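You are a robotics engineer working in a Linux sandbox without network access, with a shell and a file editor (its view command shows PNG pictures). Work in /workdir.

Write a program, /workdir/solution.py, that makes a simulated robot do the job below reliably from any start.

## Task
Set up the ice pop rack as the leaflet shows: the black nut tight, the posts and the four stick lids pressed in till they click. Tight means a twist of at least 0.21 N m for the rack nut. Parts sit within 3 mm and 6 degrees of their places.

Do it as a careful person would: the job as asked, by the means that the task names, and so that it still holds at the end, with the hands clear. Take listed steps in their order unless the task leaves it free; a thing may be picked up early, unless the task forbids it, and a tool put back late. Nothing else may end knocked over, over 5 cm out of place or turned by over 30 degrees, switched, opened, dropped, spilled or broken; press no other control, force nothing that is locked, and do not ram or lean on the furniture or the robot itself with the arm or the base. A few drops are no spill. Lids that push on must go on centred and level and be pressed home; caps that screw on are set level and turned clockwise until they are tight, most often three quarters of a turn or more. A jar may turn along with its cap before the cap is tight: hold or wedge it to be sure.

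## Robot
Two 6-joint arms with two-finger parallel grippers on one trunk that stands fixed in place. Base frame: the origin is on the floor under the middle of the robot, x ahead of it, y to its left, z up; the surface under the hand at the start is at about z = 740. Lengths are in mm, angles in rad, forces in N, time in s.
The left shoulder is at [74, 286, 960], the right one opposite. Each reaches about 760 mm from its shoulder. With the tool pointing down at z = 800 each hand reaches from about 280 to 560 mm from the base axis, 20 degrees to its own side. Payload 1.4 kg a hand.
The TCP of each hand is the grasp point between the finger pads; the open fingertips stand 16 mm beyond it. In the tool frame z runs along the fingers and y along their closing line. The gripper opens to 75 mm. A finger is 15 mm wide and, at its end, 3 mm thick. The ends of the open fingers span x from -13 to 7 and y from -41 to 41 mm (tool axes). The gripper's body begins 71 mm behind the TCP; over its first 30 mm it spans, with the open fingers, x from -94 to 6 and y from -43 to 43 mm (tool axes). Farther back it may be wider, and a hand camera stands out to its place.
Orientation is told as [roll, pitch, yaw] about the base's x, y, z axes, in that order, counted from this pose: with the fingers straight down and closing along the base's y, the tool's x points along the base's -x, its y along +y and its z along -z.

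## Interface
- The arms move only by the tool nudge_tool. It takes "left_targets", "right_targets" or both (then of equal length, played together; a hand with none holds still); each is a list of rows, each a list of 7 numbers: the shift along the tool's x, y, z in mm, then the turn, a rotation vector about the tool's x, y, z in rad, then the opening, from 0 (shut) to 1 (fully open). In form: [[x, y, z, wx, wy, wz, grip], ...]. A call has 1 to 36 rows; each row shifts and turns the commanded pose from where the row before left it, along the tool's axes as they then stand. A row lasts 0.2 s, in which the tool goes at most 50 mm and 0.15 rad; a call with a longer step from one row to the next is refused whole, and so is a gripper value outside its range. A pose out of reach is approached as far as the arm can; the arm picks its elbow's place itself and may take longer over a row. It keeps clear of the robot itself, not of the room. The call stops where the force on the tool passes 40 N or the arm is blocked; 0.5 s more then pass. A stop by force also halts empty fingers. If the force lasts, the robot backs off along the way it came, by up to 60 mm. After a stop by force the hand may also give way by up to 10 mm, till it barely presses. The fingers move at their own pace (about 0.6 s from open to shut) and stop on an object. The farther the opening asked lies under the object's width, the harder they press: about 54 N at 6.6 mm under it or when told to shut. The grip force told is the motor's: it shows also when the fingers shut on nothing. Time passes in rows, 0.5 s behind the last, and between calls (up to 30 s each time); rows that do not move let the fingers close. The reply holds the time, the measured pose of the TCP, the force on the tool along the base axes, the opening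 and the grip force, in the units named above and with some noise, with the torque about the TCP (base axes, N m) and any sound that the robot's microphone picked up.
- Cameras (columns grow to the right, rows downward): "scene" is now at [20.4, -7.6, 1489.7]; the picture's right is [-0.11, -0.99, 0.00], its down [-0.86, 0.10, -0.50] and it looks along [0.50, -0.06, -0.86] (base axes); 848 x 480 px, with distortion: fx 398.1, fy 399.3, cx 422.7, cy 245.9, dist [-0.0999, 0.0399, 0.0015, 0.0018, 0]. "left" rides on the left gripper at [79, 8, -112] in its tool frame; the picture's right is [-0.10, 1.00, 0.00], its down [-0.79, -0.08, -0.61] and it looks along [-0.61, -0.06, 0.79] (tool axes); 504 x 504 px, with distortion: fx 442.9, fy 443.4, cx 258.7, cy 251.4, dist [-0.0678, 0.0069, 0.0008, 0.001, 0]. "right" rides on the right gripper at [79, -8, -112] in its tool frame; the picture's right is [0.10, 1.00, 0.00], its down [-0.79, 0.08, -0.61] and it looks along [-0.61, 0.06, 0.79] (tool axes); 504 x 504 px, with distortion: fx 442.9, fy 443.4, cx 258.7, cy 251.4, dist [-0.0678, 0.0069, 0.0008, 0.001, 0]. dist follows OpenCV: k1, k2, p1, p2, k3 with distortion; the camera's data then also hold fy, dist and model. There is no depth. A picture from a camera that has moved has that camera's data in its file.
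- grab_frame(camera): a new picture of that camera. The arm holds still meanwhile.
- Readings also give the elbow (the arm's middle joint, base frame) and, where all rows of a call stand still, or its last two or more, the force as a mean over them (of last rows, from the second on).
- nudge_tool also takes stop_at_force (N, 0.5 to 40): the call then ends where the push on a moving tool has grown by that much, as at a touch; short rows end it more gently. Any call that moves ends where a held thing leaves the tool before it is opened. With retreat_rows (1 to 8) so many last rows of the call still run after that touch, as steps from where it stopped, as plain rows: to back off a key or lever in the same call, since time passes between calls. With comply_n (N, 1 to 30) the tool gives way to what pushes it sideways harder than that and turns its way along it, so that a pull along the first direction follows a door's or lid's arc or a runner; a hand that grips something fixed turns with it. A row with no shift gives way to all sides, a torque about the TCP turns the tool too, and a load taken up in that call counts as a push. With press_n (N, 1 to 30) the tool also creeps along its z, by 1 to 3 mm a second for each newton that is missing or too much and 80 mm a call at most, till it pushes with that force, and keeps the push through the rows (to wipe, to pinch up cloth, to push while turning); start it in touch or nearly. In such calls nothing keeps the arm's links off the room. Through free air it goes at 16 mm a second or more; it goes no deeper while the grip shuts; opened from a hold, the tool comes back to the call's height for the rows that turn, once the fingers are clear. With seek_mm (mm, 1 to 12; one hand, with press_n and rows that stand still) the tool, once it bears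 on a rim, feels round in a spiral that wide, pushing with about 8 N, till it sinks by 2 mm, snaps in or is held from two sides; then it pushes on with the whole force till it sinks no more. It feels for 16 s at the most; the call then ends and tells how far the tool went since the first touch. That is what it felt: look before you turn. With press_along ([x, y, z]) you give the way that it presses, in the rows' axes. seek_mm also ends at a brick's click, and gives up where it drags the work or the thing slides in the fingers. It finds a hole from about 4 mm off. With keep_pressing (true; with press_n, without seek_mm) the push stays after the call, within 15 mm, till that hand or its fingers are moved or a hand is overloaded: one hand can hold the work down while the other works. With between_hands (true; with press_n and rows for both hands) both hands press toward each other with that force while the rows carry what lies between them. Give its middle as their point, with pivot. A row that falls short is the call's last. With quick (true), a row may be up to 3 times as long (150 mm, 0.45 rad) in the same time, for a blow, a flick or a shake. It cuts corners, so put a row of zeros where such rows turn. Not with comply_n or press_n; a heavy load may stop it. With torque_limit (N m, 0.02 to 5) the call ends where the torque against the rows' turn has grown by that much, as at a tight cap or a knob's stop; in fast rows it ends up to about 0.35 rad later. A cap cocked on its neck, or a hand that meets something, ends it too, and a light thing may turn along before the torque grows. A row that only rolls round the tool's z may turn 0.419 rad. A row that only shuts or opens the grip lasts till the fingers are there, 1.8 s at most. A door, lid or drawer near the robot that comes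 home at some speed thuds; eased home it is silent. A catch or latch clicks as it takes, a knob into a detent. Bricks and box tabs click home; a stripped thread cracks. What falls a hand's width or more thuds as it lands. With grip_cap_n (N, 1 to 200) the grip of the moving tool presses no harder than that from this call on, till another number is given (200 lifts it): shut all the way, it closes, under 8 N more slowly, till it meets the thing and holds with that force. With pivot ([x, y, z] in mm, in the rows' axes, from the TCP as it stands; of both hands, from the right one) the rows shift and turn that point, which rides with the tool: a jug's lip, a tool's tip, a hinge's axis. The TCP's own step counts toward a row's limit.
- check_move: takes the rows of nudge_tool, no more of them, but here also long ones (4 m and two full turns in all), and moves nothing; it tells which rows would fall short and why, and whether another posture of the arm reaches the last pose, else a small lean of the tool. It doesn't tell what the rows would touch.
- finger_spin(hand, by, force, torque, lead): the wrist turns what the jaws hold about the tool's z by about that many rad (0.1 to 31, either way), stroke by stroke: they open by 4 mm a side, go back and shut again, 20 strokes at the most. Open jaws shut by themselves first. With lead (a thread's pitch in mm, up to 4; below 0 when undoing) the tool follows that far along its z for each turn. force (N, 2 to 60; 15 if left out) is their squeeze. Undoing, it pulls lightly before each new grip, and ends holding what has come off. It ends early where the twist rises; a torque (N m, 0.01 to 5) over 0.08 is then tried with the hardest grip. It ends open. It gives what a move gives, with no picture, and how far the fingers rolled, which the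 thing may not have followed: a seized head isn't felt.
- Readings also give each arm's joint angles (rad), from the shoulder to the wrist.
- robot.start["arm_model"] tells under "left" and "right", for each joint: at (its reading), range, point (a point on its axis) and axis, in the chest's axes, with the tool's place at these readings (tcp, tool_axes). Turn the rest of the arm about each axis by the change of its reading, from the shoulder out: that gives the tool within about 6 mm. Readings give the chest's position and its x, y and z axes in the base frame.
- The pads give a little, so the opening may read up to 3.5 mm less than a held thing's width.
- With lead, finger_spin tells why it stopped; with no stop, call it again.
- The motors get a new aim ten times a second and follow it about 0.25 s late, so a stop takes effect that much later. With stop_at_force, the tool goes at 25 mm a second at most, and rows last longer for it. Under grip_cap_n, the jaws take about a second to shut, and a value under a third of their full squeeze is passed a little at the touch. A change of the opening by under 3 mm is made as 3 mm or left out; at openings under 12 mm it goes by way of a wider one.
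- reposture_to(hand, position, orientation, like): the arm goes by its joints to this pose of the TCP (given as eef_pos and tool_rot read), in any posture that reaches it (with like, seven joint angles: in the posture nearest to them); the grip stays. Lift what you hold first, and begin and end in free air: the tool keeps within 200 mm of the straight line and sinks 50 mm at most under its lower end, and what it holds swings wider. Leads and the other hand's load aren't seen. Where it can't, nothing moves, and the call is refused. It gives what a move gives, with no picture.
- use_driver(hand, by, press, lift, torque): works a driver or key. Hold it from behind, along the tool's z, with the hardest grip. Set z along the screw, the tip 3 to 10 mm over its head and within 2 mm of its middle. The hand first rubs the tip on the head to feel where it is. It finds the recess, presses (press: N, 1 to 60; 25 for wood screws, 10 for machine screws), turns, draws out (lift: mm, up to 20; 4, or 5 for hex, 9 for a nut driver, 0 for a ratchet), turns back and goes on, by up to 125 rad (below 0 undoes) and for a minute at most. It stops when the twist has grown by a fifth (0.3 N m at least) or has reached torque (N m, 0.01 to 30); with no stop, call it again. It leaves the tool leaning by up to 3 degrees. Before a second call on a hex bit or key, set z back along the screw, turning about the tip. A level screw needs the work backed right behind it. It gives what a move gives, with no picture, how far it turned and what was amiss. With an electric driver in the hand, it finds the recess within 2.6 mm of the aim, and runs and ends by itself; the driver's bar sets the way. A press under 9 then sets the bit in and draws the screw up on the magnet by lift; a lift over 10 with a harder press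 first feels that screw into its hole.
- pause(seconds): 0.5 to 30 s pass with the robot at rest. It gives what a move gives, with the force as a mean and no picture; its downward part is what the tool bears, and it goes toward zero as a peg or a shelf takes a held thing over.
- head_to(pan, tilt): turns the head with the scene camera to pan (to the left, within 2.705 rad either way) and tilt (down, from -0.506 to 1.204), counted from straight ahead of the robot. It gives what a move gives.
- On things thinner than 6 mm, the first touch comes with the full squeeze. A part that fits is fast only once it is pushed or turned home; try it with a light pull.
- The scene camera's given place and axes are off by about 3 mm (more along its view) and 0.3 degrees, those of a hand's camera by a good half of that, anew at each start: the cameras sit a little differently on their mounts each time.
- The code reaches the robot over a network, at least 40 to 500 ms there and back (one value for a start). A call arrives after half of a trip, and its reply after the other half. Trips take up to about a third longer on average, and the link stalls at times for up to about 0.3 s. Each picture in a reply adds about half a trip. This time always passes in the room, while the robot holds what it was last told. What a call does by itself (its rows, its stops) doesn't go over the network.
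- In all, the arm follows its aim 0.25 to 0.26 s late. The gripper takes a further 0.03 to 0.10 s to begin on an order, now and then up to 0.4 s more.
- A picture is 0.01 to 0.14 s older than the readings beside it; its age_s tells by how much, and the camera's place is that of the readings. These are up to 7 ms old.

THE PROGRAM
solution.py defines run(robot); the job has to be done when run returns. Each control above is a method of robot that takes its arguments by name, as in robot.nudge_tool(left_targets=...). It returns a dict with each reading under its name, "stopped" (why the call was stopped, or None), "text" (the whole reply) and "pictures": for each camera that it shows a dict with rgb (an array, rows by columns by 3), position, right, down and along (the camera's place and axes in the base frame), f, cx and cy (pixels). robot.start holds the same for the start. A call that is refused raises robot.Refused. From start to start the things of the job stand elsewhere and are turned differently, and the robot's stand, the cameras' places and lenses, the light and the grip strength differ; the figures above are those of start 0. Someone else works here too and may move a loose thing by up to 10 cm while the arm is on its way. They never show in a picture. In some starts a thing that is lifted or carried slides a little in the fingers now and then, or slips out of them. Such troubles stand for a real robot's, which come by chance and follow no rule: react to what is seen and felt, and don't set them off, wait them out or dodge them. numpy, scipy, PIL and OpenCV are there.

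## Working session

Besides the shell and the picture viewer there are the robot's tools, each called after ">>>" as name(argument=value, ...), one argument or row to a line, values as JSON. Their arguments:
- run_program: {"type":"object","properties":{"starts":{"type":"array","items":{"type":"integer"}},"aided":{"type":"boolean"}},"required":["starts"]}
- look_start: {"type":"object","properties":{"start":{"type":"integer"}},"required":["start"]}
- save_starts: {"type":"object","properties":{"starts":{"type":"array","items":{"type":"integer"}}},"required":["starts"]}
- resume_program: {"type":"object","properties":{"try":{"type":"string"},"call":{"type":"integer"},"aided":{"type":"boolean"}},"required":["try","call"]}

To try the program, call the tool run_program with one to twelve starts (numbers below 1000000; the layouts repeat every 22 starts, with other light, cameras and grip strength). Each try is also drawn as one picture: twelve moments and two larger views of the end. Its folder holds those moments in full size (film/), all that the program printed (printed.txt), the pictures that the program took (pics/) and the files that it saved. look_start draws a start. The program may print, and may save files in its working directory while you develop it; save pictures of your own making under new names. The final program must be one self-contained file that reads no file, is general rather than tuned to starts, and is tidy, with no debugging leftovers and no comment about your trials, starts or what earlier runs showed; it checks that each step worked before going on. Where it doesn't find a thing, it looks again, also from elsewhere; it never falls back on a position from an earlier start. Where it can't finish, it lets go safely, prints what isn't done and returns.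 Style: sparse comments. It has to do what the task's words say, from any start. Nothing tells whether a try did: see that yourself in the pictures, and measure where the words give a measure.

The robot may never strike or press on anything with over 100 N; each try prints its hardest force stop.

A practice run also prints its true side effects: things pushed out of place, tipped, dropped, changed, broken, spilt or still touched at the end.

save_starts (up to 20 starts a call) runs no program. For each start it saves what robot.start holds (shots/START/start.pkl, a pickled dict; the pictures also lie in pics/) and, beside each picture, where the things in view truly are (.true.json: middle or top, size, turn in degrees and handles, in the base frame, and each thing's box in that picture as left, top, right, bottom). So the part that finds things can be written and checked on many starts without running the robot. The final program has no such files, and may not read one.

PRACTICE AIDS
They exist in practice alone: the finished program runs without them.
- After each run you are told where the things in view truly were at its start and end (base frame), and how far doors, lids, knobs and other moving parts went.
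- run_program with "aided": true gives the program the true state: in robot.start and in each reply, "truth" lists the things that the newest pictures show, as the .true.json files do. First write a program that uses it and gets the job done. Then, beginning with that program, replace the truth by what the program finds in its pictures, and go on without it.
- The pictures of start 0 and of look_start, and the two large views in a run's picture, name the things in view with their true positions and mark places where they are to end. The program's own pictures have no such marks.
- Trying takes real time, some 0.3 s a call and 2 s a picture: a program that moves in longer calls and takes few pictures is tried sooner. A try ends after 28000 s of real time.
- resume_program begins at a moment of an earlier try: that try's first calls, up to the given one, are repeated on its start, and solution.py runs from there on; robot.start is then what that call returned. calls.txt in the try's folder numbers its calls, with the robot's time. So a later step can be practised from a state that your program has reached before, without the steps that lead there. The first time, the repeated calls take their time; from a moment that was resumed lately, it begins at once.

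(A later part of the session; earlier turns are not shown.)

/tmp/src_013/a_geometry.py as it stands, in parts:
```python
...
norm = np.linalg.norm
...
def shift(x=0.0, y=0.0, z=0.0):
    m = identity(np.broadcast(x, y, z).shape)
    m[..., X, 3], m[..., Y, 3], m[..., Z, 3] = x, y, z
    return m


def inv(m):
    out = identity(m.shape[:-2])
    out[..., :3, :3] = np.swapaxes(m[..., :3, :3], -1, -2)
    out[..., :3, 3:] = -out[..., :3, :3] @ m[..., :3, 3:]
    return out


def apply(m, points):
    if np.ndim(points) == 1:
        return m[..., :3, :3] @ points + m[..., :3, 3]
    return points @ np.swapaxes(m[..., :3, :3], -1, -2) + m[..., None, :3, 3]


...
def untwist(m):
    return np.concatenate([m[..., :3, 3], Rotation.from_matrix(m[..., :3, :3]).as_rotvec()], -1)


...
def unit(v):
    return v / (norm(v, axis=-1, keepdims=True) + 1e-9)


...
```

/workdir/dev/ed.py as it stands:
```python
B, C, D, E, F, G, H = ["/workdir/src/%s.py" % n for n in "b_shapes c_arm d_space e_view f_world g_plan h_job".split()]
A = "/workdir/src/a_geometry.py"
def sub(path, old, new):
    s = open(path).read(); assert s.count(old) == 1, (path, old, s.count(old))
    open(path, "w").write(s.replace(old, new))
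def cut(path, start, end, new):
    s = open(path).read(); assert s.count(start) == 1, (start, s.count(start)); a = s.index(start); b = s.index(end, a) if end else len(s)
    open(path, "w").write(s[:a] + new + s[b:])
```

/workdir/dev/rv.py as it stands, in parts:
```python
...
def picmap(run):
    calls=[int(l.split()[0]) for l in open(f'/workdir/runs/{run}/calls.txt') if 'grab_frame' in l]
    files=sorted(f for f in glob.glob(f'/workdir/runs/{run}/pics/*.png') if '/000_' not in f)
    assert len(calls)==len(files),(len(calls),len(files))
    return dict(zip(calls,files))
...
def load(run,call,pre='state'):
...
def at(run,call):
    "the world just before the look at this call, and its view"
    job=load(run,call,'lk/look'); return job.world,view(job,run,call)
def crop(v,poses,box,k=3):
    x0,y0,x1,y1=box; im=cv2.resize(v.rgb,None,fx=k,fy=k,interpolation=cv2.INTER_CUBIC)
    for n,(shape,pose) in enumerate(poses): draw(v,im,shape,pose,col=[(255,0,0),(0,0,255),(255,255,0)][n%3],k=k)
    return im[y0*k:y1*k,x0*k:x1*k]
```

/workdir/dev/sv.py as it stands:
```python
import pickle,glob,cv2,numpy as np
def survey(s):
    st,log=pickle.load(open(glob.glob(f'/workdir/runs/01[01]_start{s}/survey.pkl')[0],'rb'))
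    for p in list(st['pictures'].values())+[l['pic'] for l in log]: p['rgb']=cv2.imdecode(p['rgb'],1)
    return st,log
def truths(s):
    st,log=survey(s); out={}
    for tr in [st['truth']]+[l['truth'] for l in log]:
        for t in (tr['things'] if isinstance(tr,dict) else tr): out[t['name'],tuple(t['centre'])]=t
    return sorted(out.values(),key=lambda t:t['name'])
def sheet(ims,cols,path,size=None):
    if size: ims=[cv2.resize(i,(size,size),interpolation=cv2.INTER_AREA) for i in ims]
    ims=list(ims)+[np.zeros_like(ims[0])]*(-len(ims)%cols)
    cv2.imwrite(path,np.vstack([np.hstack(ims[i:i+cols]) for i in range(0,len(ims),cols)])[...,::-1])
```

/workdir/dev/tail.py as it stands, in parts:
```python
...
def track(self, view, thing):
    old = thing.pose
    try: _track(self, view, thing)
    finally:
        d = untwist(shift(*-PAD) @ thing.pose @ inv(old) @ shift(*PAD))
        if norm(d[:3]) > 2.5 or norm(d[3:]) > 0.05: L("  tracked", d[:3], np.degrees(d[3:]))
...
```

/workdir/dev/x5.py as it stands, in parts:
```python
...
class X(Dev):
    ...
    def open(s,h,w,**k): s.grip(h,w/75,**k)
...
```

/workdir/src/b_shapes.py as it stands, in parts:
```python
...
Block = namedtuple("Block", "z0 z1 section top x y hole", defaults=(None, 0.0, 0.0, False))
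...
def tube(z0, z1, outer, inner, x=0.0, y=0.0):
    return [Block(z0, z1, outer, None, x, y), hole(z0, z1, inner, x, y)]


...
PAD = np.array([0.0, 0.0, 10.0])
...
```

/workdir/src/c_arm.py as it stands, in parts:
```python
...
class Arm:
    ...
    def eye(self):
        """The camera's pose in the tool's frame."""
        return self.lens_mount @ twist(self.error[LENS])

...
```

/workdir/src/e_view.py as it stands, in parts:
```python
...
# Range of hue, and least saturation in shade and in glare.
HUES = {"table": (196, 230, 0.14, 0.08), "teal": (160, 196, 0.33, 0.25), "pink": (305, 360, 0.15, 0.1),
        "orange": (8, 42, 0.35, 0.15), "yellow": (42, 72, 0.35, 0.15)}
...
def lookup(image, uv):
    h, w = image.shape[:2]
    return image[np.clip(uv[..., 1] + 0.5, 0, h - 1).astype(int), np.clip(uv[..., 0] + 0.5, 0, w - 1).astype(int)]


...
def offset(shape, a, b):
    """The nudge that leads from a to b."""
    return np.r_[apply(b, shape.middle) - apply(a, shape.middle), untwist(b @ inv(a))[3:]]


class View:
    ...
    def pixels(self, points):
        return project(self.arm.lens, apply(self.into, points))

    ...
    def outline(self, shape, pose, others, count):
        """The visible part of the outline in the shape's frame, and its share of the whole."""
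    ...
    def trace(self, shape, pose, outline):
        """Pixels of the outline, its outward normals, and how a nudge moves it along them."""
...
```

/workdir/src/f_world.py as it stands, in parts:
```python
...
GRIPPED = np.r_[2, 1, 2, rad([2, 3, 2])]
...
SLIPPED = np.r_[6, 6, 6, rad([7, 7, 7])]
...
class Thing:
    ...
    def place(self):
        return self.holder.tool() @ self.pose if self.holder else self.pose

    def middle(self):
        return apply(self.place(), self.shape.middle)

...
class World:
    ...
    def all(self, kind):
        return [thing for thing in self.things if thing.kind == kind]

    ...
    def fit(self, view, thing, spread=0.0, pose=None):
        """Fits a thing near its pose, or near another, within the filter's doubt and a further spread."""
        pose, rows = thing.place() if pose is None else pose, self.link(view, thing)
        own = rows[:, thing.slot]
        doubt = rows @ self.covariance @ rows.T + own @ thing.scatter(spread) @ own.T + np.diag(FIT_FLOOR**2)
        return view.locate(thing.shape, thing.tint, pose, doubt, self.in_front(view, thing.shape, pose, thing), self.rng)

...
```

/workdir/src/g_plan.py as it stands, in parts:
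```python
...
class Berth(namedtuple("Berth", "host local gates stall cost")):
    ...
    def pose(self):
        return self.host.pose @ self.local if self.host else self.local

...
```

View /tmp/m.png

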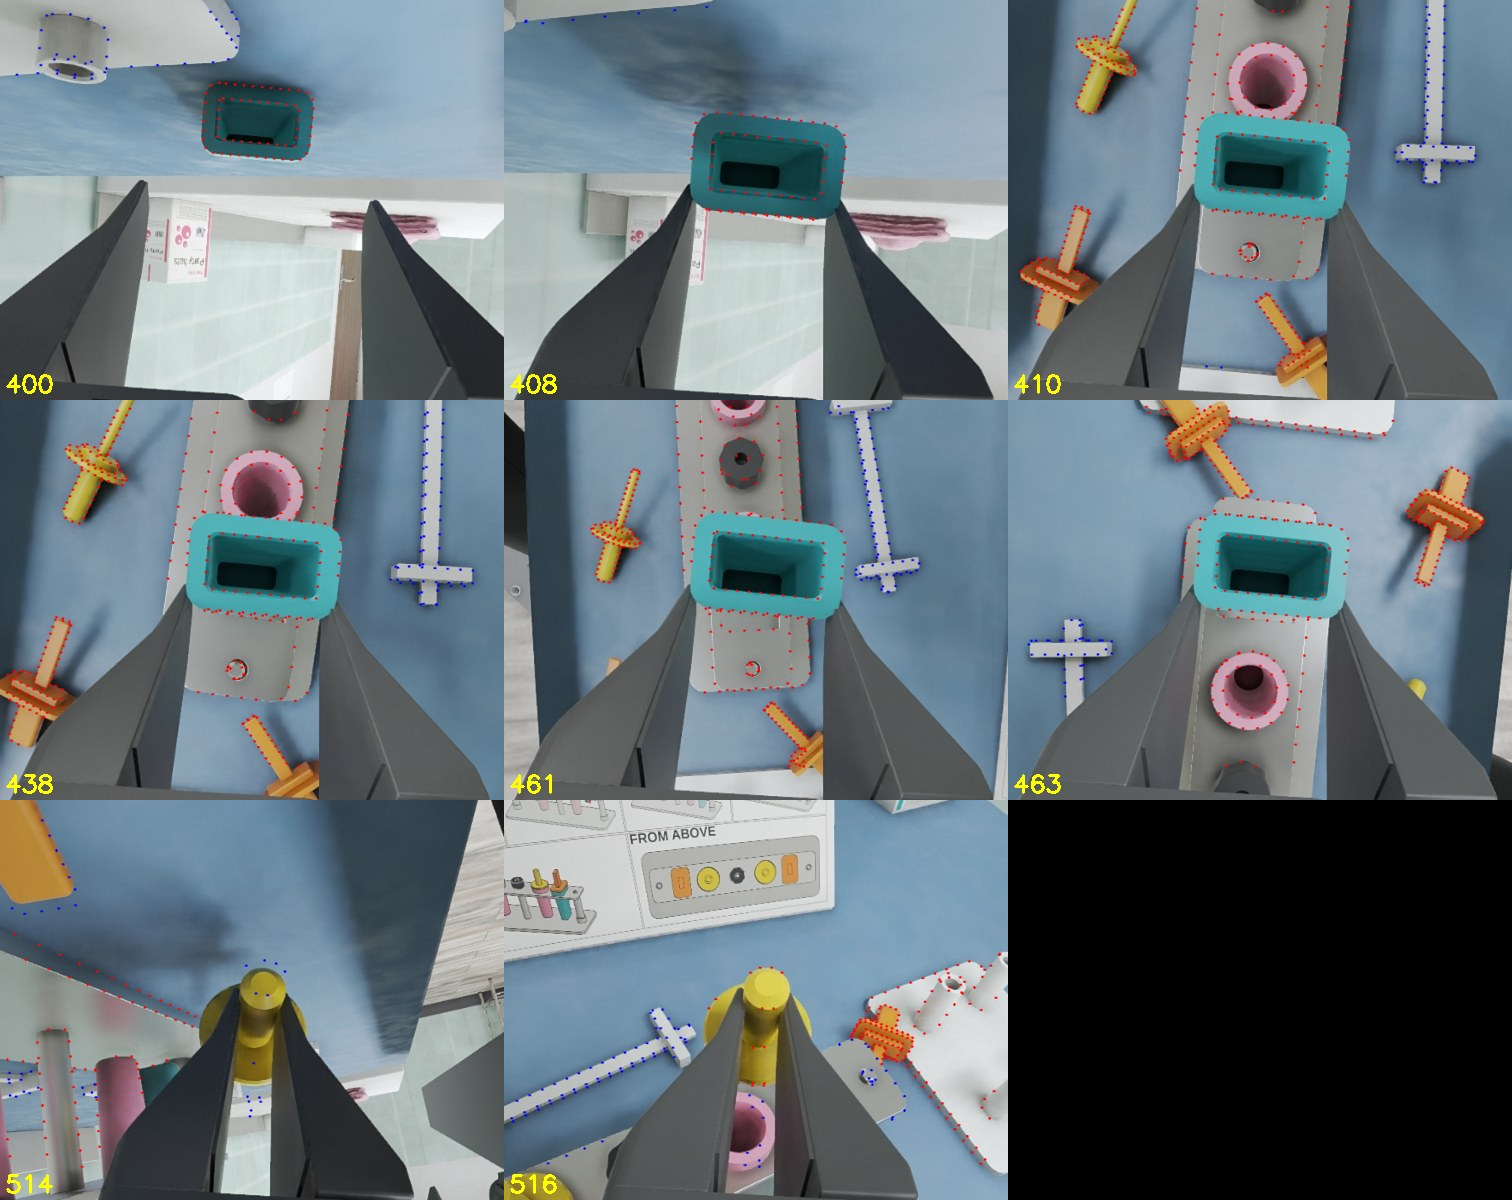

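```bash
cd /workdir; cat src/b_shapes.py
```

```text
# ---------------------------------------------------------------- shapes

RING = 24

# A prism or cone along z; a section is a radius or (half length, half width, corner radius).
Block = namedtuple("Block", "z0 z1 section top x y hole", defaults=(None, 0.0, 0.0, False))


def half_sizes(section):
    return np.array((section,) * 3 if np.isscalar(section) else section, float)


def ring(section):
    a, b, r = half_sizes(section)
    n = RING // 4
    if a == b == r:
        t, a, b, r = (np.arange(n) + 0.5) / n * np.pi / 2, *[r * 1.005] * 3
    else:
        t = np.linspace(0, np.pi / 2, n)
    quarter = np.c_[a - r + r * np.cos(t), b - r + r * np.sin(t)]
    return np.vstack([quarter, quarter[::-1] * [-1, 1], -quarter, quarter[::-1] * [1, -1]])


def moved(blocks, x, z):
    return [b._replace(z0=b.z0 + z, z1=b.z1 + z, x=b.x + x) for b in blocks]


def hole(z0, z1, section, x=0.0, y=0.0):
    return Block(z0, z1, section, None, x, y, True)


def tube(z0, z1, outer, inner, x=0.0, y=0.0):
    return [Block(z0, z1, outer, None, x, y), hole(z0, z1, inner, x, y)]


Outline = namedtuple("Outline", "points tangents middles weights holes")


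class Shape:
    def __init__(self, blocks, squeeze=np.eye(3)):
        self.blocks, self.roughness = blocks, 0.3
        self.holes = np.array([b.hole for b in blocks])
        self.rings = np.array([
            [np.c_[ring(section) + (b.x, b.y), np.full(RING, z)]
             for z, section in ((b.z0, b.section), (b.z1, b.top or b.section))]
            for b in blocks
        ]) @ squeeze
        low, high = self.rings[:, 0], self.rings[:, 1]
        sides = unit(np.cross(np.roll(low + high, -1, 1) - low - high, high - low))
        caps = np.broadcast_to([[0, 0, -1.0], [0, 0, 1.0]], (len(blocks), 2, 3))
        self.normals = np.concatenate([sides, caps], 1)
        self.offsets = np.c_[(sides * low).sum(-1), -low[:, 0, Z], high[:, 0, Z]]
        self.middles = self.rings.mean((1, 2))
        self.radii = norm(self.rings - self.middles[:, None, None], axis=-1).max((1, 2))
        self.hulls = self.rings[~self.holes].reshape(-1, 2 * RING, 3)
        self.corners = self.hulls.reshape(-1, 3)
        self.middle = (self.corners.min(0) + self.corners.max(0)) / 2
        self.radius = norm(self.corners - self.middle, axis=1).max()

    def hides(self, points, eye):
        """Which points the shape hides from the eye."""
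        rays = eye - points
        to_middle = self.middles - points[:, None]
        along = np.maximum(np.einsum("nsk,nk->ns", to_middle, unit(rays)), 0)
        n, s = np.nonzero(((to_middle**2).sum(-1) - along**2 < self.radii**2) & ~self.holes)
        height = np.einsum("mfk,mk->mf", self.normals[s], points[n]) - self.offsets[s] + 0.1
        slope = np.einsum("mfk,mk->mf", self.normals[s], rays[n])
        t = -height / np.where(np.abs(slope) < 1e-9, 1e-9, slope)
        enters = np.where(slope < 0, t, 0).max(1, initial=0)
        hidden = np.zeros(len(points), bool)
        hidden[n[enters < np.where(slope < 0, 1, t).min(1, initial=1)]] = True
        return hidden

    def clearance(self, balls):
        """Roughly how far the balls stay from each solid block."""
        solid = ~self.holes
        heights = np.einsum("sfk,...nk->...nsf", self.normals[solid], balls[..., :3]) - self.offsets[solid]
        return (heights.max(-1) - balls[..., 3:]).min(-2)

    def outline(self, eye, step):
        """Points on the edges that face the eye, step rad apart; creases weigh less than contours."""
        front = self.normals @ eye > self.offsets
        sides, caps, solid = front[:, None, :RING], front[:, RING:, None], ~self.holes[:, None, None]
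        rims = np.where(solid, np.where(sides & caps, 0.4, sides | caps), 1.0 * caps)
        uprights = (sides != np.roll(sides, 1, -1)) & solid
        weights = np.concatenate([rims, uprights], 1)
        starts = np.concatenate([self.rings, self.rings[:, :1]], 1)[weights > 0]
        ends = np.concatenate([np.roll(self.rings, -1, 2), self.rings[:, 1:]], 1)[weights > 0]
        lengths = norm(unit(starts - eye) - unit(ends - eye), axis=1)
        total = np.cumsum(lengths)
        marks = np.arange(step / 2, total[-1], step)
        e = np.searchsorted(total, marks)
        points = ends[e] + (starts - ends)[e] * ((total[e] - marks) / lengths[e])[:, None]
        block = np.nonzero(weights)[0][e]
        middles = np.where(self.holes[block, None], 2 * points - self.rings[block, 1].mean(1), self.middles[block])
        return Outline(points, unit(ends - starts)[e], middles, weights[weights > 0][e], self.holes[block])

    @cached_property
    def slices(self):
        """The blocks cut into short pieces."""
        pieces = []
        for low, high in self.rings[~self.holes]:
            cuts = np.linspace(low, high, int((high[0, Z] - low[0, Z]) / 9) + 2)
            pieces += [np.vstack(pair) for pair in zip(cuts, cuts[1:])]
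        return np.array(pieces)

    @cached_property
    def balls(self):
        """Small balls (x, y, z, radius) on the skin."""
        points = []
        for piece in self.slices.reshape(-1, RING, 3):
            for a, b in zip(piece, np.roll(piece, -1, 0)):
                points += list(np.linspace(a, b, int(norm(b - a) / 8) + 1, endpoint=False))
        points = np.array(points)
        points = points[np.unique(np.round(points / 10), axis=0, return_index=True)[1]]
        return np.c_[points, np.full(len(points), 1.0)]


BOTH = (-1, 1)
POST_X, ROUND_X, FLAT_X = 142.0, 54.0, 103.0
BOARD, REST = 7.7, 14.0
HOLDERS = ((0.0, -80.0), (-50.0, -80.0))
TUBES = [(36.0 * s, 48.0 * t) for s in BOTH for t in BOTH]

SHAPES = {kind: Shape(blocks) for kind, blocks in {
    "base": [Block(0, BOARD, (165, 55, 14.4)), Block(BOARD, 88, 7.7), Block(88, 106, 3.9)]
    + [b for s in BOTH for b in tube(BOARD, 21, 12, 6.4, s * POST_X)],
    "plate": tube(0, 5, (156, 28, 8.7), 4.5) + [
        hole(0, 5, section, s * x) for s in BOTH
        for x, section in ((POST_X, 4.9), (ROUND_X, 16.5), (FLAT_X, (11.5, 20.3, 0.3)))],
    "plate rest": [Block(0, 5, (100, 6, 0.3))] + [Block(0, REST, (5, 28, 0.3), x=80 * s) for s in BOTH],
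    "mold board": [Block(0, BOARD, (80, 125, 12.4))]
    + [b for s in BOTH for b in tube(BOARD, 29.6, 19, 15.8, 39 * s, 79.2)]
    + [b for s in BOTH for b in tube(BOARD, 29.6, (14, 23, 0.3), (10, 19, 0.3), 38 * s)]
    + [b for at in HOLDERS for b in tube(BOARD, 19.5, 9.5, 6.5, *at)],
    "lid board": [Block(0, BOARD, (75, 95, 12))] + [b for at in TUBES for b in tube(BOARD, 66, 10.9, 6.3, *at)],
    "post": [Block(0, 11, 5.9), Block(11, 78, 8.8), Block(78, 86.6, 4.4), Block(86.6, 88, 4.4, 3.1)],
    "nut": tube(0, 5, 9, 4.2) + tube(5, 22, 14.4, 4.2),
    "round mold": [Block(0, 76, 12.5, 16.5), *tube(76, 88, 20, 14)],
    "flat mold": [Block(0, 76, (8, 16.9, 3.5), (11.4, 19.8, 3.5)), *tube(76, 88, (15, 23.7, 5.7), (8.8, 17.6, 0.6))],
    "round lid": [Block(-49.7, 1.2, 3.1), Block(1.2, 7.1, 13), Block(7.1, 10.9, 20.9), Block(10.9, 50, 7)],
    "flat lid": [Block(-49.6, 1.2, (1.5, 5, 0.6)), Block(1.2, 7.1, (7.7, 16.9, 0.6)),
                 Block(7.1, 11, (15.9, 24.8, 6.9)), Block(11, 49.8, (3.9, 8.9, 2.5))],
}.items()}
SHAPES["nut"].roughness = 0.6  # its lobes are left out

TINTS = {"nut": "black", "round mold": "pink", "flat mold": "teal", "round lid": "yellow", "flat lid": "orange",
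         "post": "grey"}

# Places on the base, in the leaflet's order: x and z when seated, how far above that the part is let go, the
# heights above that at which it has to find an opening, and the height under which it counts as in.
Seat = namedtuple("Seat", "xs z drop gates stall")
SEATS = {
    "post": Seat((-POST_X, POST_X), 10, 2.5, (8.5,), 4),
    "plate": Seat((0.0,), 88, 0, (18, 9.5), 3.5),
    "nut": Seat((0.0,), 93, 7, (6,), 4.5),
    "round mold": Seat((-ROUND_X, ROUND_X), 17, 8, (68,), 20),
    "flat mold": Seat((-FLAT_X, FLAT_X), 17, 8, (68,), 20),
    "round lid": Seat((-ROUND_X, ROUND_X), 97.9, 2, (55, 4), 1.5),
    "flat lid": Seat((-FLAT_X, FLAT_X), 97.9, 2, (55, 4), 1.5),
}
CLICKING = ("post", "round lid", "flat lid")


def rack_shape(seated):
    return Shape(SHAPES["base"].blocks + [b for kind, x in seated for b in moved(SHAPES[kind].blocks, x, SEATS[kind].z)])


@cache
def held_shape(kind, width):
    """A flat lid gives while it is held by the edges of its handle."""
    if kind == "flat lid" and 12 < width < 17:
        return Shape(SHAPES[kind].blocks, np.diag([1, width / 17, 1]))
    return SHAPES[kind]


def is_round(kind):
    return np.isscalar(SHAPES[kind].blocks[0].section)


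def on_plane(kind, pose):
    return shift(z=-apply(pose, SHAPES[kind].corners)[:, Z].min()) @ pose


@cache
def rests(kind):
    """The poses in which a part can rest on the plane z = 0."""
    poses = []
    for face in spin(Z, np.array([0.0] if is_round(kind) else [0, np.pi / 2])):
        corners = apply(face, SHAPES[kind].corners)
        profile = cv2.convexHull(np.float32(corners[:, [X, Z]]))[:, 0]
        for a, b in zip(profile, np.roll(profile, -1, 0)):
            if norm(b - a) > 15 and a[0] + b[0] > -0.1:
                poses.append(on_plane(kind, spin(Y, np.arctan2(*(b - a)[::-1])) @ face))
    return poses


def headings(kind, rest, count):
    """The turns about the vertical that make a resting part look different."""
    turns = np.arange(count) * 2 * np.pi / count
    return turns if abs(rest[Z, Z]) < 0.99 else turns[:1 if is_round(kind) else count // 2]


@cache
def attitudes(kind, tumbled):
    """Poses of a part on the plane z = 0 in all headings: at rest, or also tumbled against something."""
    poses = list(rests(kind))
    if tumbled:
        leans, rolls = lattice(rad(np.arange(20, 170, 20)), np.arange(1 if is_round(kind) else 4) * np.pi / 4)
        poses += [on_plane(kind, pose) for pose in spin(Y, leans) @ spin(Z, rolls)]
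    return np.array([spin(Z, turn) @ pose for pose in poses for turn in headings(kind, pose, 24)])


# A finger from its tip back: z, x of its back edge, thickness. Its front edge is at x = 8.
FINGER = np.array([(16, -7, 3), (10, -13, 4.5), (0, -22, 7), (-20, -40, 12.5), (-38, -65, 18), (-50, -100, 22),
                   (-62, -100, 26)], float)
PAD = np.array([0.0, 0.0, 10.0])


def finger_balls():
    balls = []
    for z in (14.5, 10, 4, -3, -12, -23, -36, -51):
        back, thickness = (np.interp(-z, -FINGER[:, 0], FINGER[:, k]) for k in (1, 2))
        r = thickness / 2
        count = int((8 - back) / max(7, 2 * r)) + 2
        balls += [(x, r, z, r) for x in np.linspace(back + r, 8 - r, count)]
    return np.array(balls)


FINGER_BALLS = finger_balls()
HAND_BALLS = np.array(
    [(x, y, -74, 12) for x in (-84, -63, -42, -21, -1) for y in (-35, -12, 12, 35)]
    + [(-44, 0, z, 31) for z in (-112, -140, -170)] + [(-80, y, -98, 15) for y in (-18, 18)]
    + [(x, 0, -122, 9) for x in (0, 20, 40, 60)] + [(88, 0, -122, 9)], float)
ARM_BALLS = ((2, (150, 0, 55), 34), (2, (200, 0, 60), 34), (3, (0, 0, 0), 42), (3, (66, 0, -WRIST_DROP), 36))


def hand_balls(width):
    finger = FINGER_BALLS + [0, width / 2, 0, 0]
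    return np.vstack([finger, finger * [1, -1, 1, 1], HAND_BALLS])


def carry(pose, balls):
    points = apply(pose, balls[:, :3])
    return np.concatenate([points, np.broadcast_to(balls[:, 3:], points.shape[:-1] + (1,))], -1)
```

```bash
cd /workdir/dev; cat h.py | head -60; cat > t1.py <<'EOF'
"list looks where a mold is seen along its axis"
from rv import *
import sys
for run in sorted(glob.glob('/workdir/runs/017_start*')):
    run=run.split('/')[-1]; pm=picmap(run)
    for call in pm:
        st=pickle.load(open(f'/workdir/runs/{run}/lk/look_{call:04d}.pkl','rb'))
        if not any('mold' in t[0] and t[0]!='mold board' for t in st['things']): continue
        w,v=at(run,call)
        for t in w.things:
            if t.kind in('round mold','flat mold') and t.holder in (None,v.arm):
                e=apply(inv(t.place()),v.eye)-[0,0,88]; ang=np.degrees(np.arccos(unit(e)[2])); uv=v.pixels(t.middle())
                if ang<16 and 20<uv[0]<480 and 20<uv[1]<350 and norm(e)<300: print(run,call,t.kind,'held' if t.holder else '','%.0f deg %.0f mm'%(ang,norm(e)),flush=True)
EOF
time python t1.py > t1.txt; wc -l t1.txt; cat t1.txt | head -70
```

```text
"offline harness"
import sys,time; sys.path.insert(0,'/workdir/dev')
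import glob
exec('\n'.join(open(f).read() for f in sorted(glob.glob('/workdir/src/[a-z]_*.py'))))
from sv import *
np.set_printoptions(suppress=True,linewidth=170,precision=2)
class Fake:
    def __init__(s,st): s.start=st
def draw(view,im,shape,pose,others=(),col=(255,0,0),k=1):
    o,_=view.outline(shape,pose,others,500)
    for p in view.pixels(apply(pose,o.points)): cv2.circle(im,tuple(np.int32(((p+.5)*k-.5)*8)),5,col,-1,cv2.LINE_AA,3)
NAMES={'mold plate':'plate','round pop mold':'round mold','flat pop mold':'flat mold','rack post':'post','rack nut':'nut','round stick lid':'round lid','flat stick lid':'flat lid','rack base':'base'}
22 t1.txt
017_start12 345 flat mold  5 deg 192 mm
017_start12 354 flat mold held 14 deg 144 mm
017_start12 356 flat mold held 14 deg 144 mm
017_start12 359 flat mold held 3 deg 149 mm
017_start12 364 flat mold held 4 deg 149 mm
017_start12 385 flat mold held 4 deg 149 mm
017_start12 413 flat mold held 5 deg 149 mm
017_start12 415 flat mold held 5 deg 149 mm
017_start12 419 flat mold held 5 deg 149 mm
017_start12 438 flat mold held 5 deg 149 mm
017_start13 398 flat mold  16 deg 200 mm
017_start13 400 flat mold  2 deg 204 mm
017_start13 408 flat mold held 14 deg 141 mm
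017_start13 410 flat mold held 8 deg 140 mm
017_start13 417 flat mold held 9 deg 140 mm
017_start13 438 flat mold held 9 deg 140 mm
017_start13 461 flat mold held 9 deg 140 mm
017_start13 463 flat mold held 9 deg 141 mm
017_start13 466 flat mold held 7 deg 144 mm
017_start13 475 flat mold  2 deg 211 mm
017_start19 37 flat mold held 8 deg 140 mm
017_start19 39 flat mold held 8 deg 142 mm
real	1m22.406s
user	0m59.600s
sys	0m2.542s
```

```bash
cd /workdir/dev; cp -r ../src /tmp/src017; cat > /tmp/e1.py <<'EOF'
from ed import *
sub(B, '''        self.holes = np.array([b.hole for b in blocks])
''', '''        self.holes = np.array([b.hole for b in blocks])
        self.cavities = np.array([b.hole and b.top is not None for b in blocks])
''')
sub(B, '''        rays = eye - points
        to_middle''', '''        for normals, offsets in zip(self.normals[self.cavities], self.offsets[self.cavities]):
            mouth = points + (eye - points) * (offsets[-1] - points[:, Z:]) / (eye[Z] - points[:, Z:])
            inside = (np.array([points, mouth]) @ normals.T < offsets + 0.2).all((0, 2))
            points = np.where(inside[:, None], mouth, points)
        rays = eye - points
        to_middle''')
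sub(B, '''sides | caps), 1.0 * caps)
''', '''sides | caps), 1.0 * caps)
        rims[self.cavities, 0] = rims[self.cavities, 1]
''')
sub(B, '''        middles = np.where(self.holes[block, None], 2 * points - self.rings[block, 1].mean(1), self.middles[block])
''', '''        middles = self.middles[block]
        middles = np.where(self.holes[block, None], points + (points - middles) * [1, 1, 0], middles)
''')
sub(B, '''[Block(0, 76, 12.5, 16.5), *tube(76, 88, 20, 14)]''', '''[Block(0, 76, 12.5, 16.5), Block(76, 88, 20), Block(2.5, 88, 10, 14, hole=True)]''')
sub(B, ''' *tube(76, 88, (15, 23.7, 5.7), (8.8, 17.6, 0.6))],''', ''' Block(76, 88, (15, 23.7, 5.7)),
                  Block(2.5, 88, (5.6, 14.5, 2), (8.8, 17.6, 0.6), hole=True)],''')
EOF
PYTHONPATH=. python /tmp/e1.py; cat > t2.py <<'EOF'
from rv import *
ims=[]
for run,call in [('017_start13',463),('017_start13',466),('017_start13',475),('017_start19',37),('017_start19',39),('017_start12',354),('017_start12',345),('017_start13',400)]:
    w,v=at(run,call)
    t=min(w.all('flat mold'),key=lambda t:norm(t.middle()-v.eye))
    f=w.fit(v,t,GRIPPED); uv=v.pixels(apply(f.pose,np.array([0,0,70.]))).astype(int); print(run,call,f.score,f.rank,f.share,offset(t.shape,t.place(),f.pose))
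    x,y=np.clip(uv,[90,65],[410,430]); ims.append(crop(v,[(t.shape,f.pose)],(x-90,y-65,x+90,y+65),3))
sheet(ims,3,'/tmp/m.png')
EOF
python t2.py
```

```text
017_start13 463 0.7680544545221537 0.7680544545221537 0.893129764174582 [ 0.46 -1.73 -0.28 -0.04 -0.03  0.01]
017_start13 466 0.7074888375829061 0.7074888375829061 0.9071428506632654 [ 0.24  3.71 -0.07  0.09 -0.   -0.  ]
017_start13 475 0.8320314983495258 0.8320314983495258 0.8195488660184296 [ 0.77  1.05  1.23  0.   -0.01  0.01]
017_start19 37 0.8018704003941277 0.8018704003941277 0.7672035082928 [ 0.14  2.66 -0.38  0.01 -0.01 -0.  ]
017_start19 39 0.7784870289627829 0.7784870289627829 0.769456675701493 [ 0.13  0.01  0.49  0.   -0.    0.01]
017_start12 354 0.7361487485731643 0.6771847351818493 0.8211829379561009 [-2.19 -0.29 -0.33 -0.02  0.02  0.  ]
017_start12 345 0.7422488075801456 0.7422488075801456 0.9999999925373135 [-0.29 -2.01  0.95  0.    0.   -0.01]
017_start13 400 0.6101712627243993 0.6101712627243993 0.9999999925373135 [-0.16 -1.85  3.35  0.03 -0.03 -0.03]
```

View /tmp/m.png

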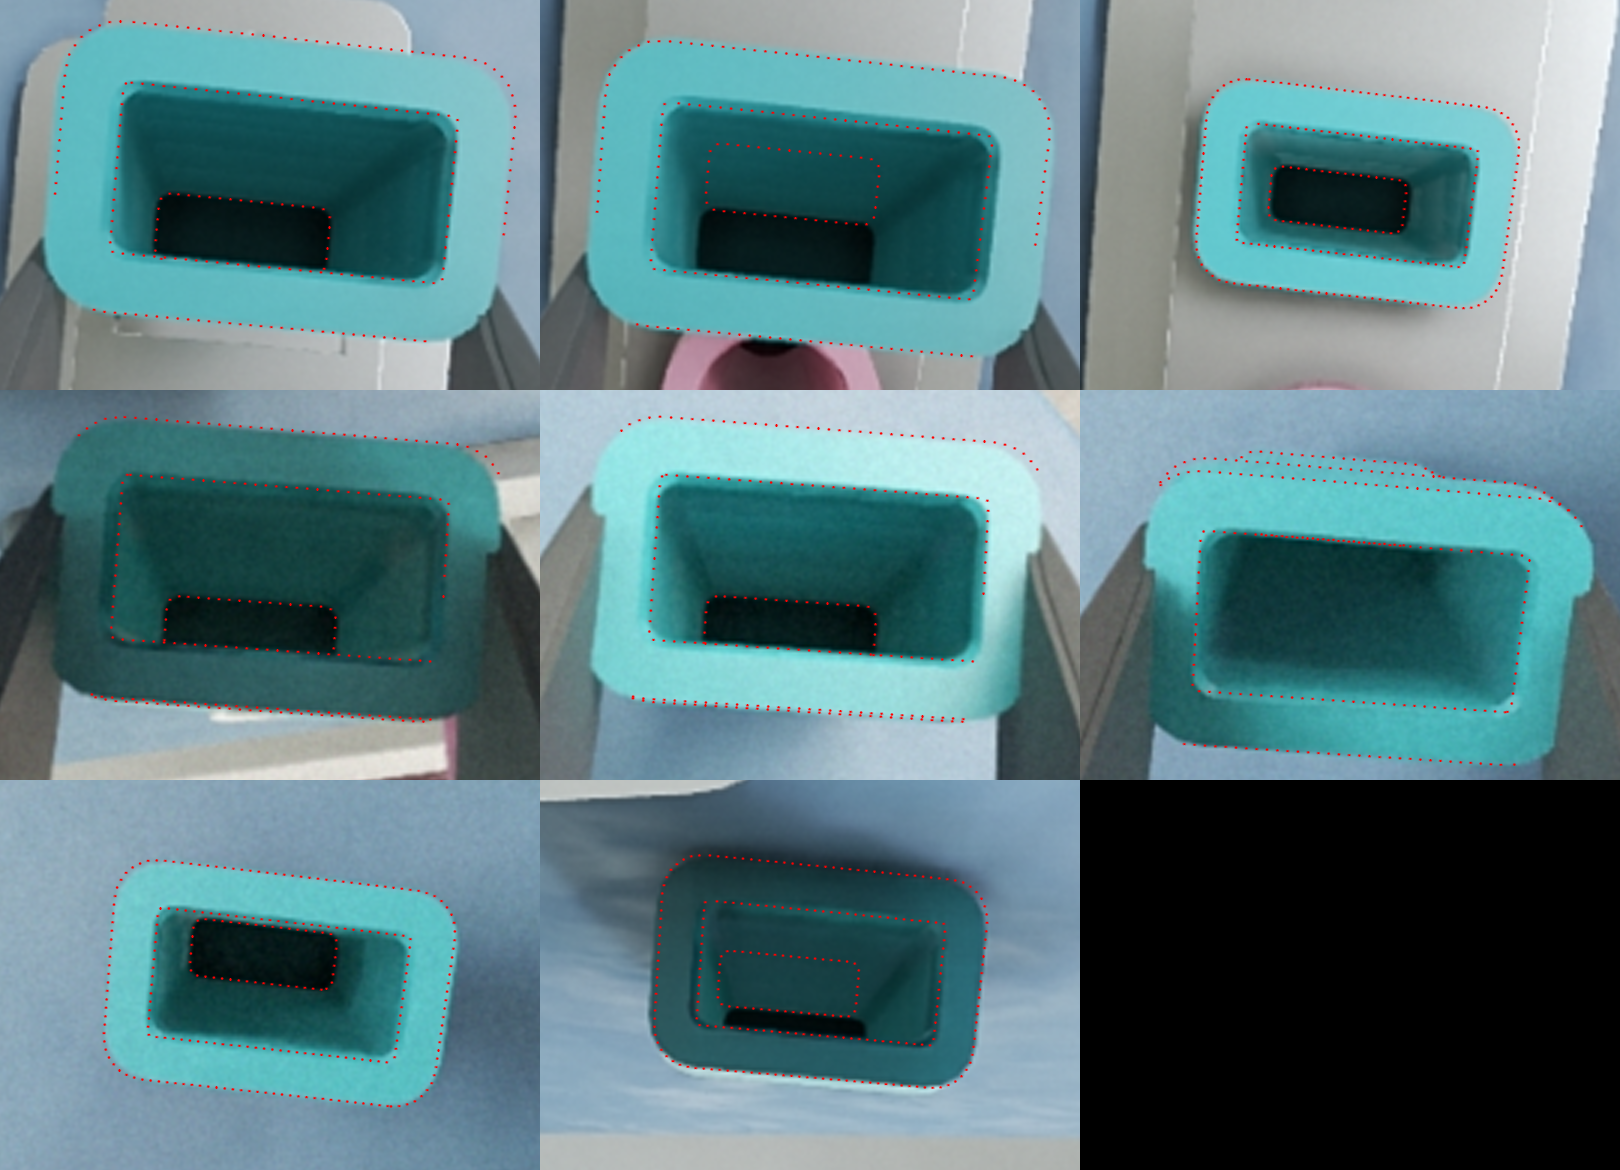

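```bash
cd /workdir/dev; cat > /tmp/e1.py <<'EOF'
from ed import *
sub(B, "(8.8, 17.6, 0.6), hole=True)", "(8.8, 17.6, 2.5), hole=True)")
sub(E, '"teal": (160, 196, 0.33, 0.25)', '"teal": (160, 196, 0.33, 0.12)')
EOF
PYTHONPATH=. python /tmp/e1.py; cat > t3.py <<'EOF'
"floor vs wall brightness"
from rv import *
for run,call in [('017_start13',463),('017_start13',475),('017_start19',37),('017_start19',39),('017_start12',345)]:
    w,v=at(run,call)
    t=min(w.all('flat mold'),key=lambda t:norm(t.middle()-v.eye))
    f=w.fit(v,t,GRIPPED); o,_=v.outline(t.shape,f.pose,[],260); uv,n,_=v.trace(t.shape,f.pose,o); k=o.points[:,2]<3
    hsv=cv2.cvtColor(np.float32(v.rgb)/255,cv2.COLOR_RGB2HSV)
    print(run,call,k.sum(),'floor',np.percentile(lookup(hsv,uv[k]+2.5*n[k]),[10,50,90],axis=0).T.ravel(),'wall',np.percentile(lookup(hsv,uv[k]-2.5*n[k]),[10,50,90],axis=0).T.ravel())
EOF
python t3.py; sed -n 68,90p ../src/e_view.py
```

```text
017_start13 463 15 floor [180.   183.75 184.99   0.74   0.77   0.94   0.05   0.07   0.08] wall [182.16 182.55 183.6    0.73   0.77   0.82   0.23   0.24   0.32]
017_start13 475 24 floor [180.   182.93 184.     0.7    0.74   0.97   0.07   0.09   0.1 ] wall [180.29 182.02 182.82   0.52   0.63   0.71   0.29   0.36   0.38]
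017_start19 37 13 floor [165.94 176.67 182.82   0.63   0.71   0.84   0.06   0.09   0.1 ] wall [174.68 177.14 180.     0.62   0.73   0.75   0.22   0.22   0.28]
017_start19 39 13 floor [175.82 180.   180.     0.82   0.88   0.95   0.05   0.07   0.09] wall [176.44 178.75 181.83   0.68   0.71   0.75   0.24   0.26   0.33]
017_start12 345 24 floor [170.77 178.57 185.84   0.69   0.8    1.     0.04   0.08   0.1 ] wall [178.55 180.66 182.51   0.57   0.65   0.79   0.21   0.28   0.61]
class View:
    """A picture of a hand camera: its colours, its edges, and the fitting of shapes to them."""

    def __init__(self, arm, picture):
        self.arm, self.q = arm, arm.q
        self.used = {}
        self.clear = clear_pixels(arm, arm.width, 6)
        rgb = np.float32(picture["rgb"]) / 255
        rail = rgb[RAIL_ROW + 66:, 150:400].mean((0, 1))
        rgb = blur(np.minimum(rgb * RAIL_TINT * rail.mean() / rail, 1), 0.7)
        hue, saturation, value = cv2.split(cv2.cvtColor(rgb, cv2.COLOR_RGB2HSV))
        hue += (hue < 90) * np.interp(value, (0.55, 0.75), (11, 0))  # shade makes yellow look orange
        self.tints = {name: (hue > low) & (hue <= high) & (saturation > np.interp(value, (0.6, 0.9), least))
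                      for name, (low, high, *least) in HUES.items()}
        self.tints["grey"] = ~np.any(list(self.tints.values()), 0)
        self.tints["solid"] = ~self.tints["table"]
        lit = self.tints["table"] & self.clear
        sums = [cv2.blur(np.float32(lit * a), (81, 81)) for a in (value, 1)]
        shade = value * (sums[1] + 0.03) / (sums[0] + 0.03 * np.median(value[self.clear]))
        self.tints["black"] = saturation < np.interp(shade, (0.45, 0.6, 0.85, 0.87), (0.45, 0.25, 0.15, 0))
        lab = cv2.cvtColor(rgb, cv2.COLOR_RGB2Lab)
        self.lightness = blur(lab[..., 0], 0.7)
        gx, gy = (cv2.Scharr(lab, -1, dx, 1 - dx, scale=1 / 32) for dx in (1, 0))
```

```bash
cd /workdir/dev; cat > /tmp/e1.py <<'EOF'
from ed import *
sub(E, '''        self.tints["solid"] = ~self.tints["table"]
''', '''        self.tints["solid"] = ~self.tints["table"]
        self.tints["teal"] &= value > 0.15  # the floor of a mold is nearly black
''')
EOF
PYTHONPATH=. python /tmp/e1.py; cat > t2.py <<'EOF'
from rv import *
ims=[]
for a in sys.argv[1:]:
    run,call=a.split(':'); run='017_start'+run if '_' not in run else run; call=int(call)
    w,v=at(run,call)
    t=v.arm.held or min(w.all('flat mold'),key=lambda t:norm(t.middle()-v.eye)); old=t.pose
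    if t.holder:
        w.track(v,t); pose=t.place(); d=untwist(shift(*-PAD)@t.pose@t.holder.grasp@shift(*PAD)); print(a,t.kind,'%.2f'%v.used.get(t,0),'from grasp',d[:3],np.degrees(d[3:]))
    else:
        f=w.fit(v,t,SLIPPED); pose=f.pose; print(a,f.score,offset(t.shape,t.place(),pose))
    uv=v.pixels(apply(pose,t.shape.middle*[1,1,1.5])).astype(int)
    x,y=np.clip(uv,[95,70],[405,430]); ims.append(crop(v,[(t.shape,pose)],(x-95,y-70,x+95,y+70),2))
sheet(ims,4,'/tmp/m.png')
EOF
python t2.py 13:398 13:400 13:408 13:410 13:417 13:463 13:466 19:37 19:39 12:345 12:354 12:356 12:359 12:364 12:413 12:438
```

```text
13:398 0.627153158776908 [ -2.49  -3.25 -10.33  -0.17   0.1    0.01]
13:400 0.6733700297158023 [-1.19 -1.85  5.58  0.08 -0.05 -0.01]
13:408 flat mold 0.74 from grasp [13.83 -0.69  7.21] [  2.17 -10.15   1.54]
13:410 flat mold 0.79 from grasp [14.31 -0.53  6.31] [  2.09 -10.29   1.46]
13:417 flat mold 0.81 from grasp [14.   -0.66  6.96] [  2.02 -10.35   1.52]
13:463 flat mold 0.81 from grasp [13.72  0.02  7.15] [  0.32 -12.92   1.01]
13:466 flat mold 0.79 from grasp [12.98 -0.04 10.9 ] [-0.08 -0.28  0.68]
19:37 flat mold 0.81 from grasp [-0.49  0.13  1.05] [ 0.52 -0.72 -0.24]
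19:39 flat mold 0.84 from grasp [-0.49  0.01  0.99] [ 0.48 -0.67 -0.29]
12:345 0.7501065399003423 [-0.28 -2.03  0.7   0.    0.   -0.01]
12:354 flat mold 0.74 from grasp [ 0.64 -0.75  1.68] [ 1.27 -0.27  0.4 ]
12:356 flat mold 0.74 from grasp [-3.43  0.37  4.78] [ -0.64 -19.68  -0.95]
12:359 flat mold 0.73 from grasp [-3.69  0.53  5.31] [ -0.42 -18.33  -0.76]
12:364 flat mold 0.72 from grasp [-3.74  0.57  5.41] [ -0.53 -18.38  -0.81]
12:413 flat mold 0.70 from grasp [-3.62  0.59  5.19] [ -0.46 -18.43  -0.69]
12:438 flat mold 0.72 from grasp [-3.73  0.56  5.17] [ -0.58 -18.35  -0.57]
```

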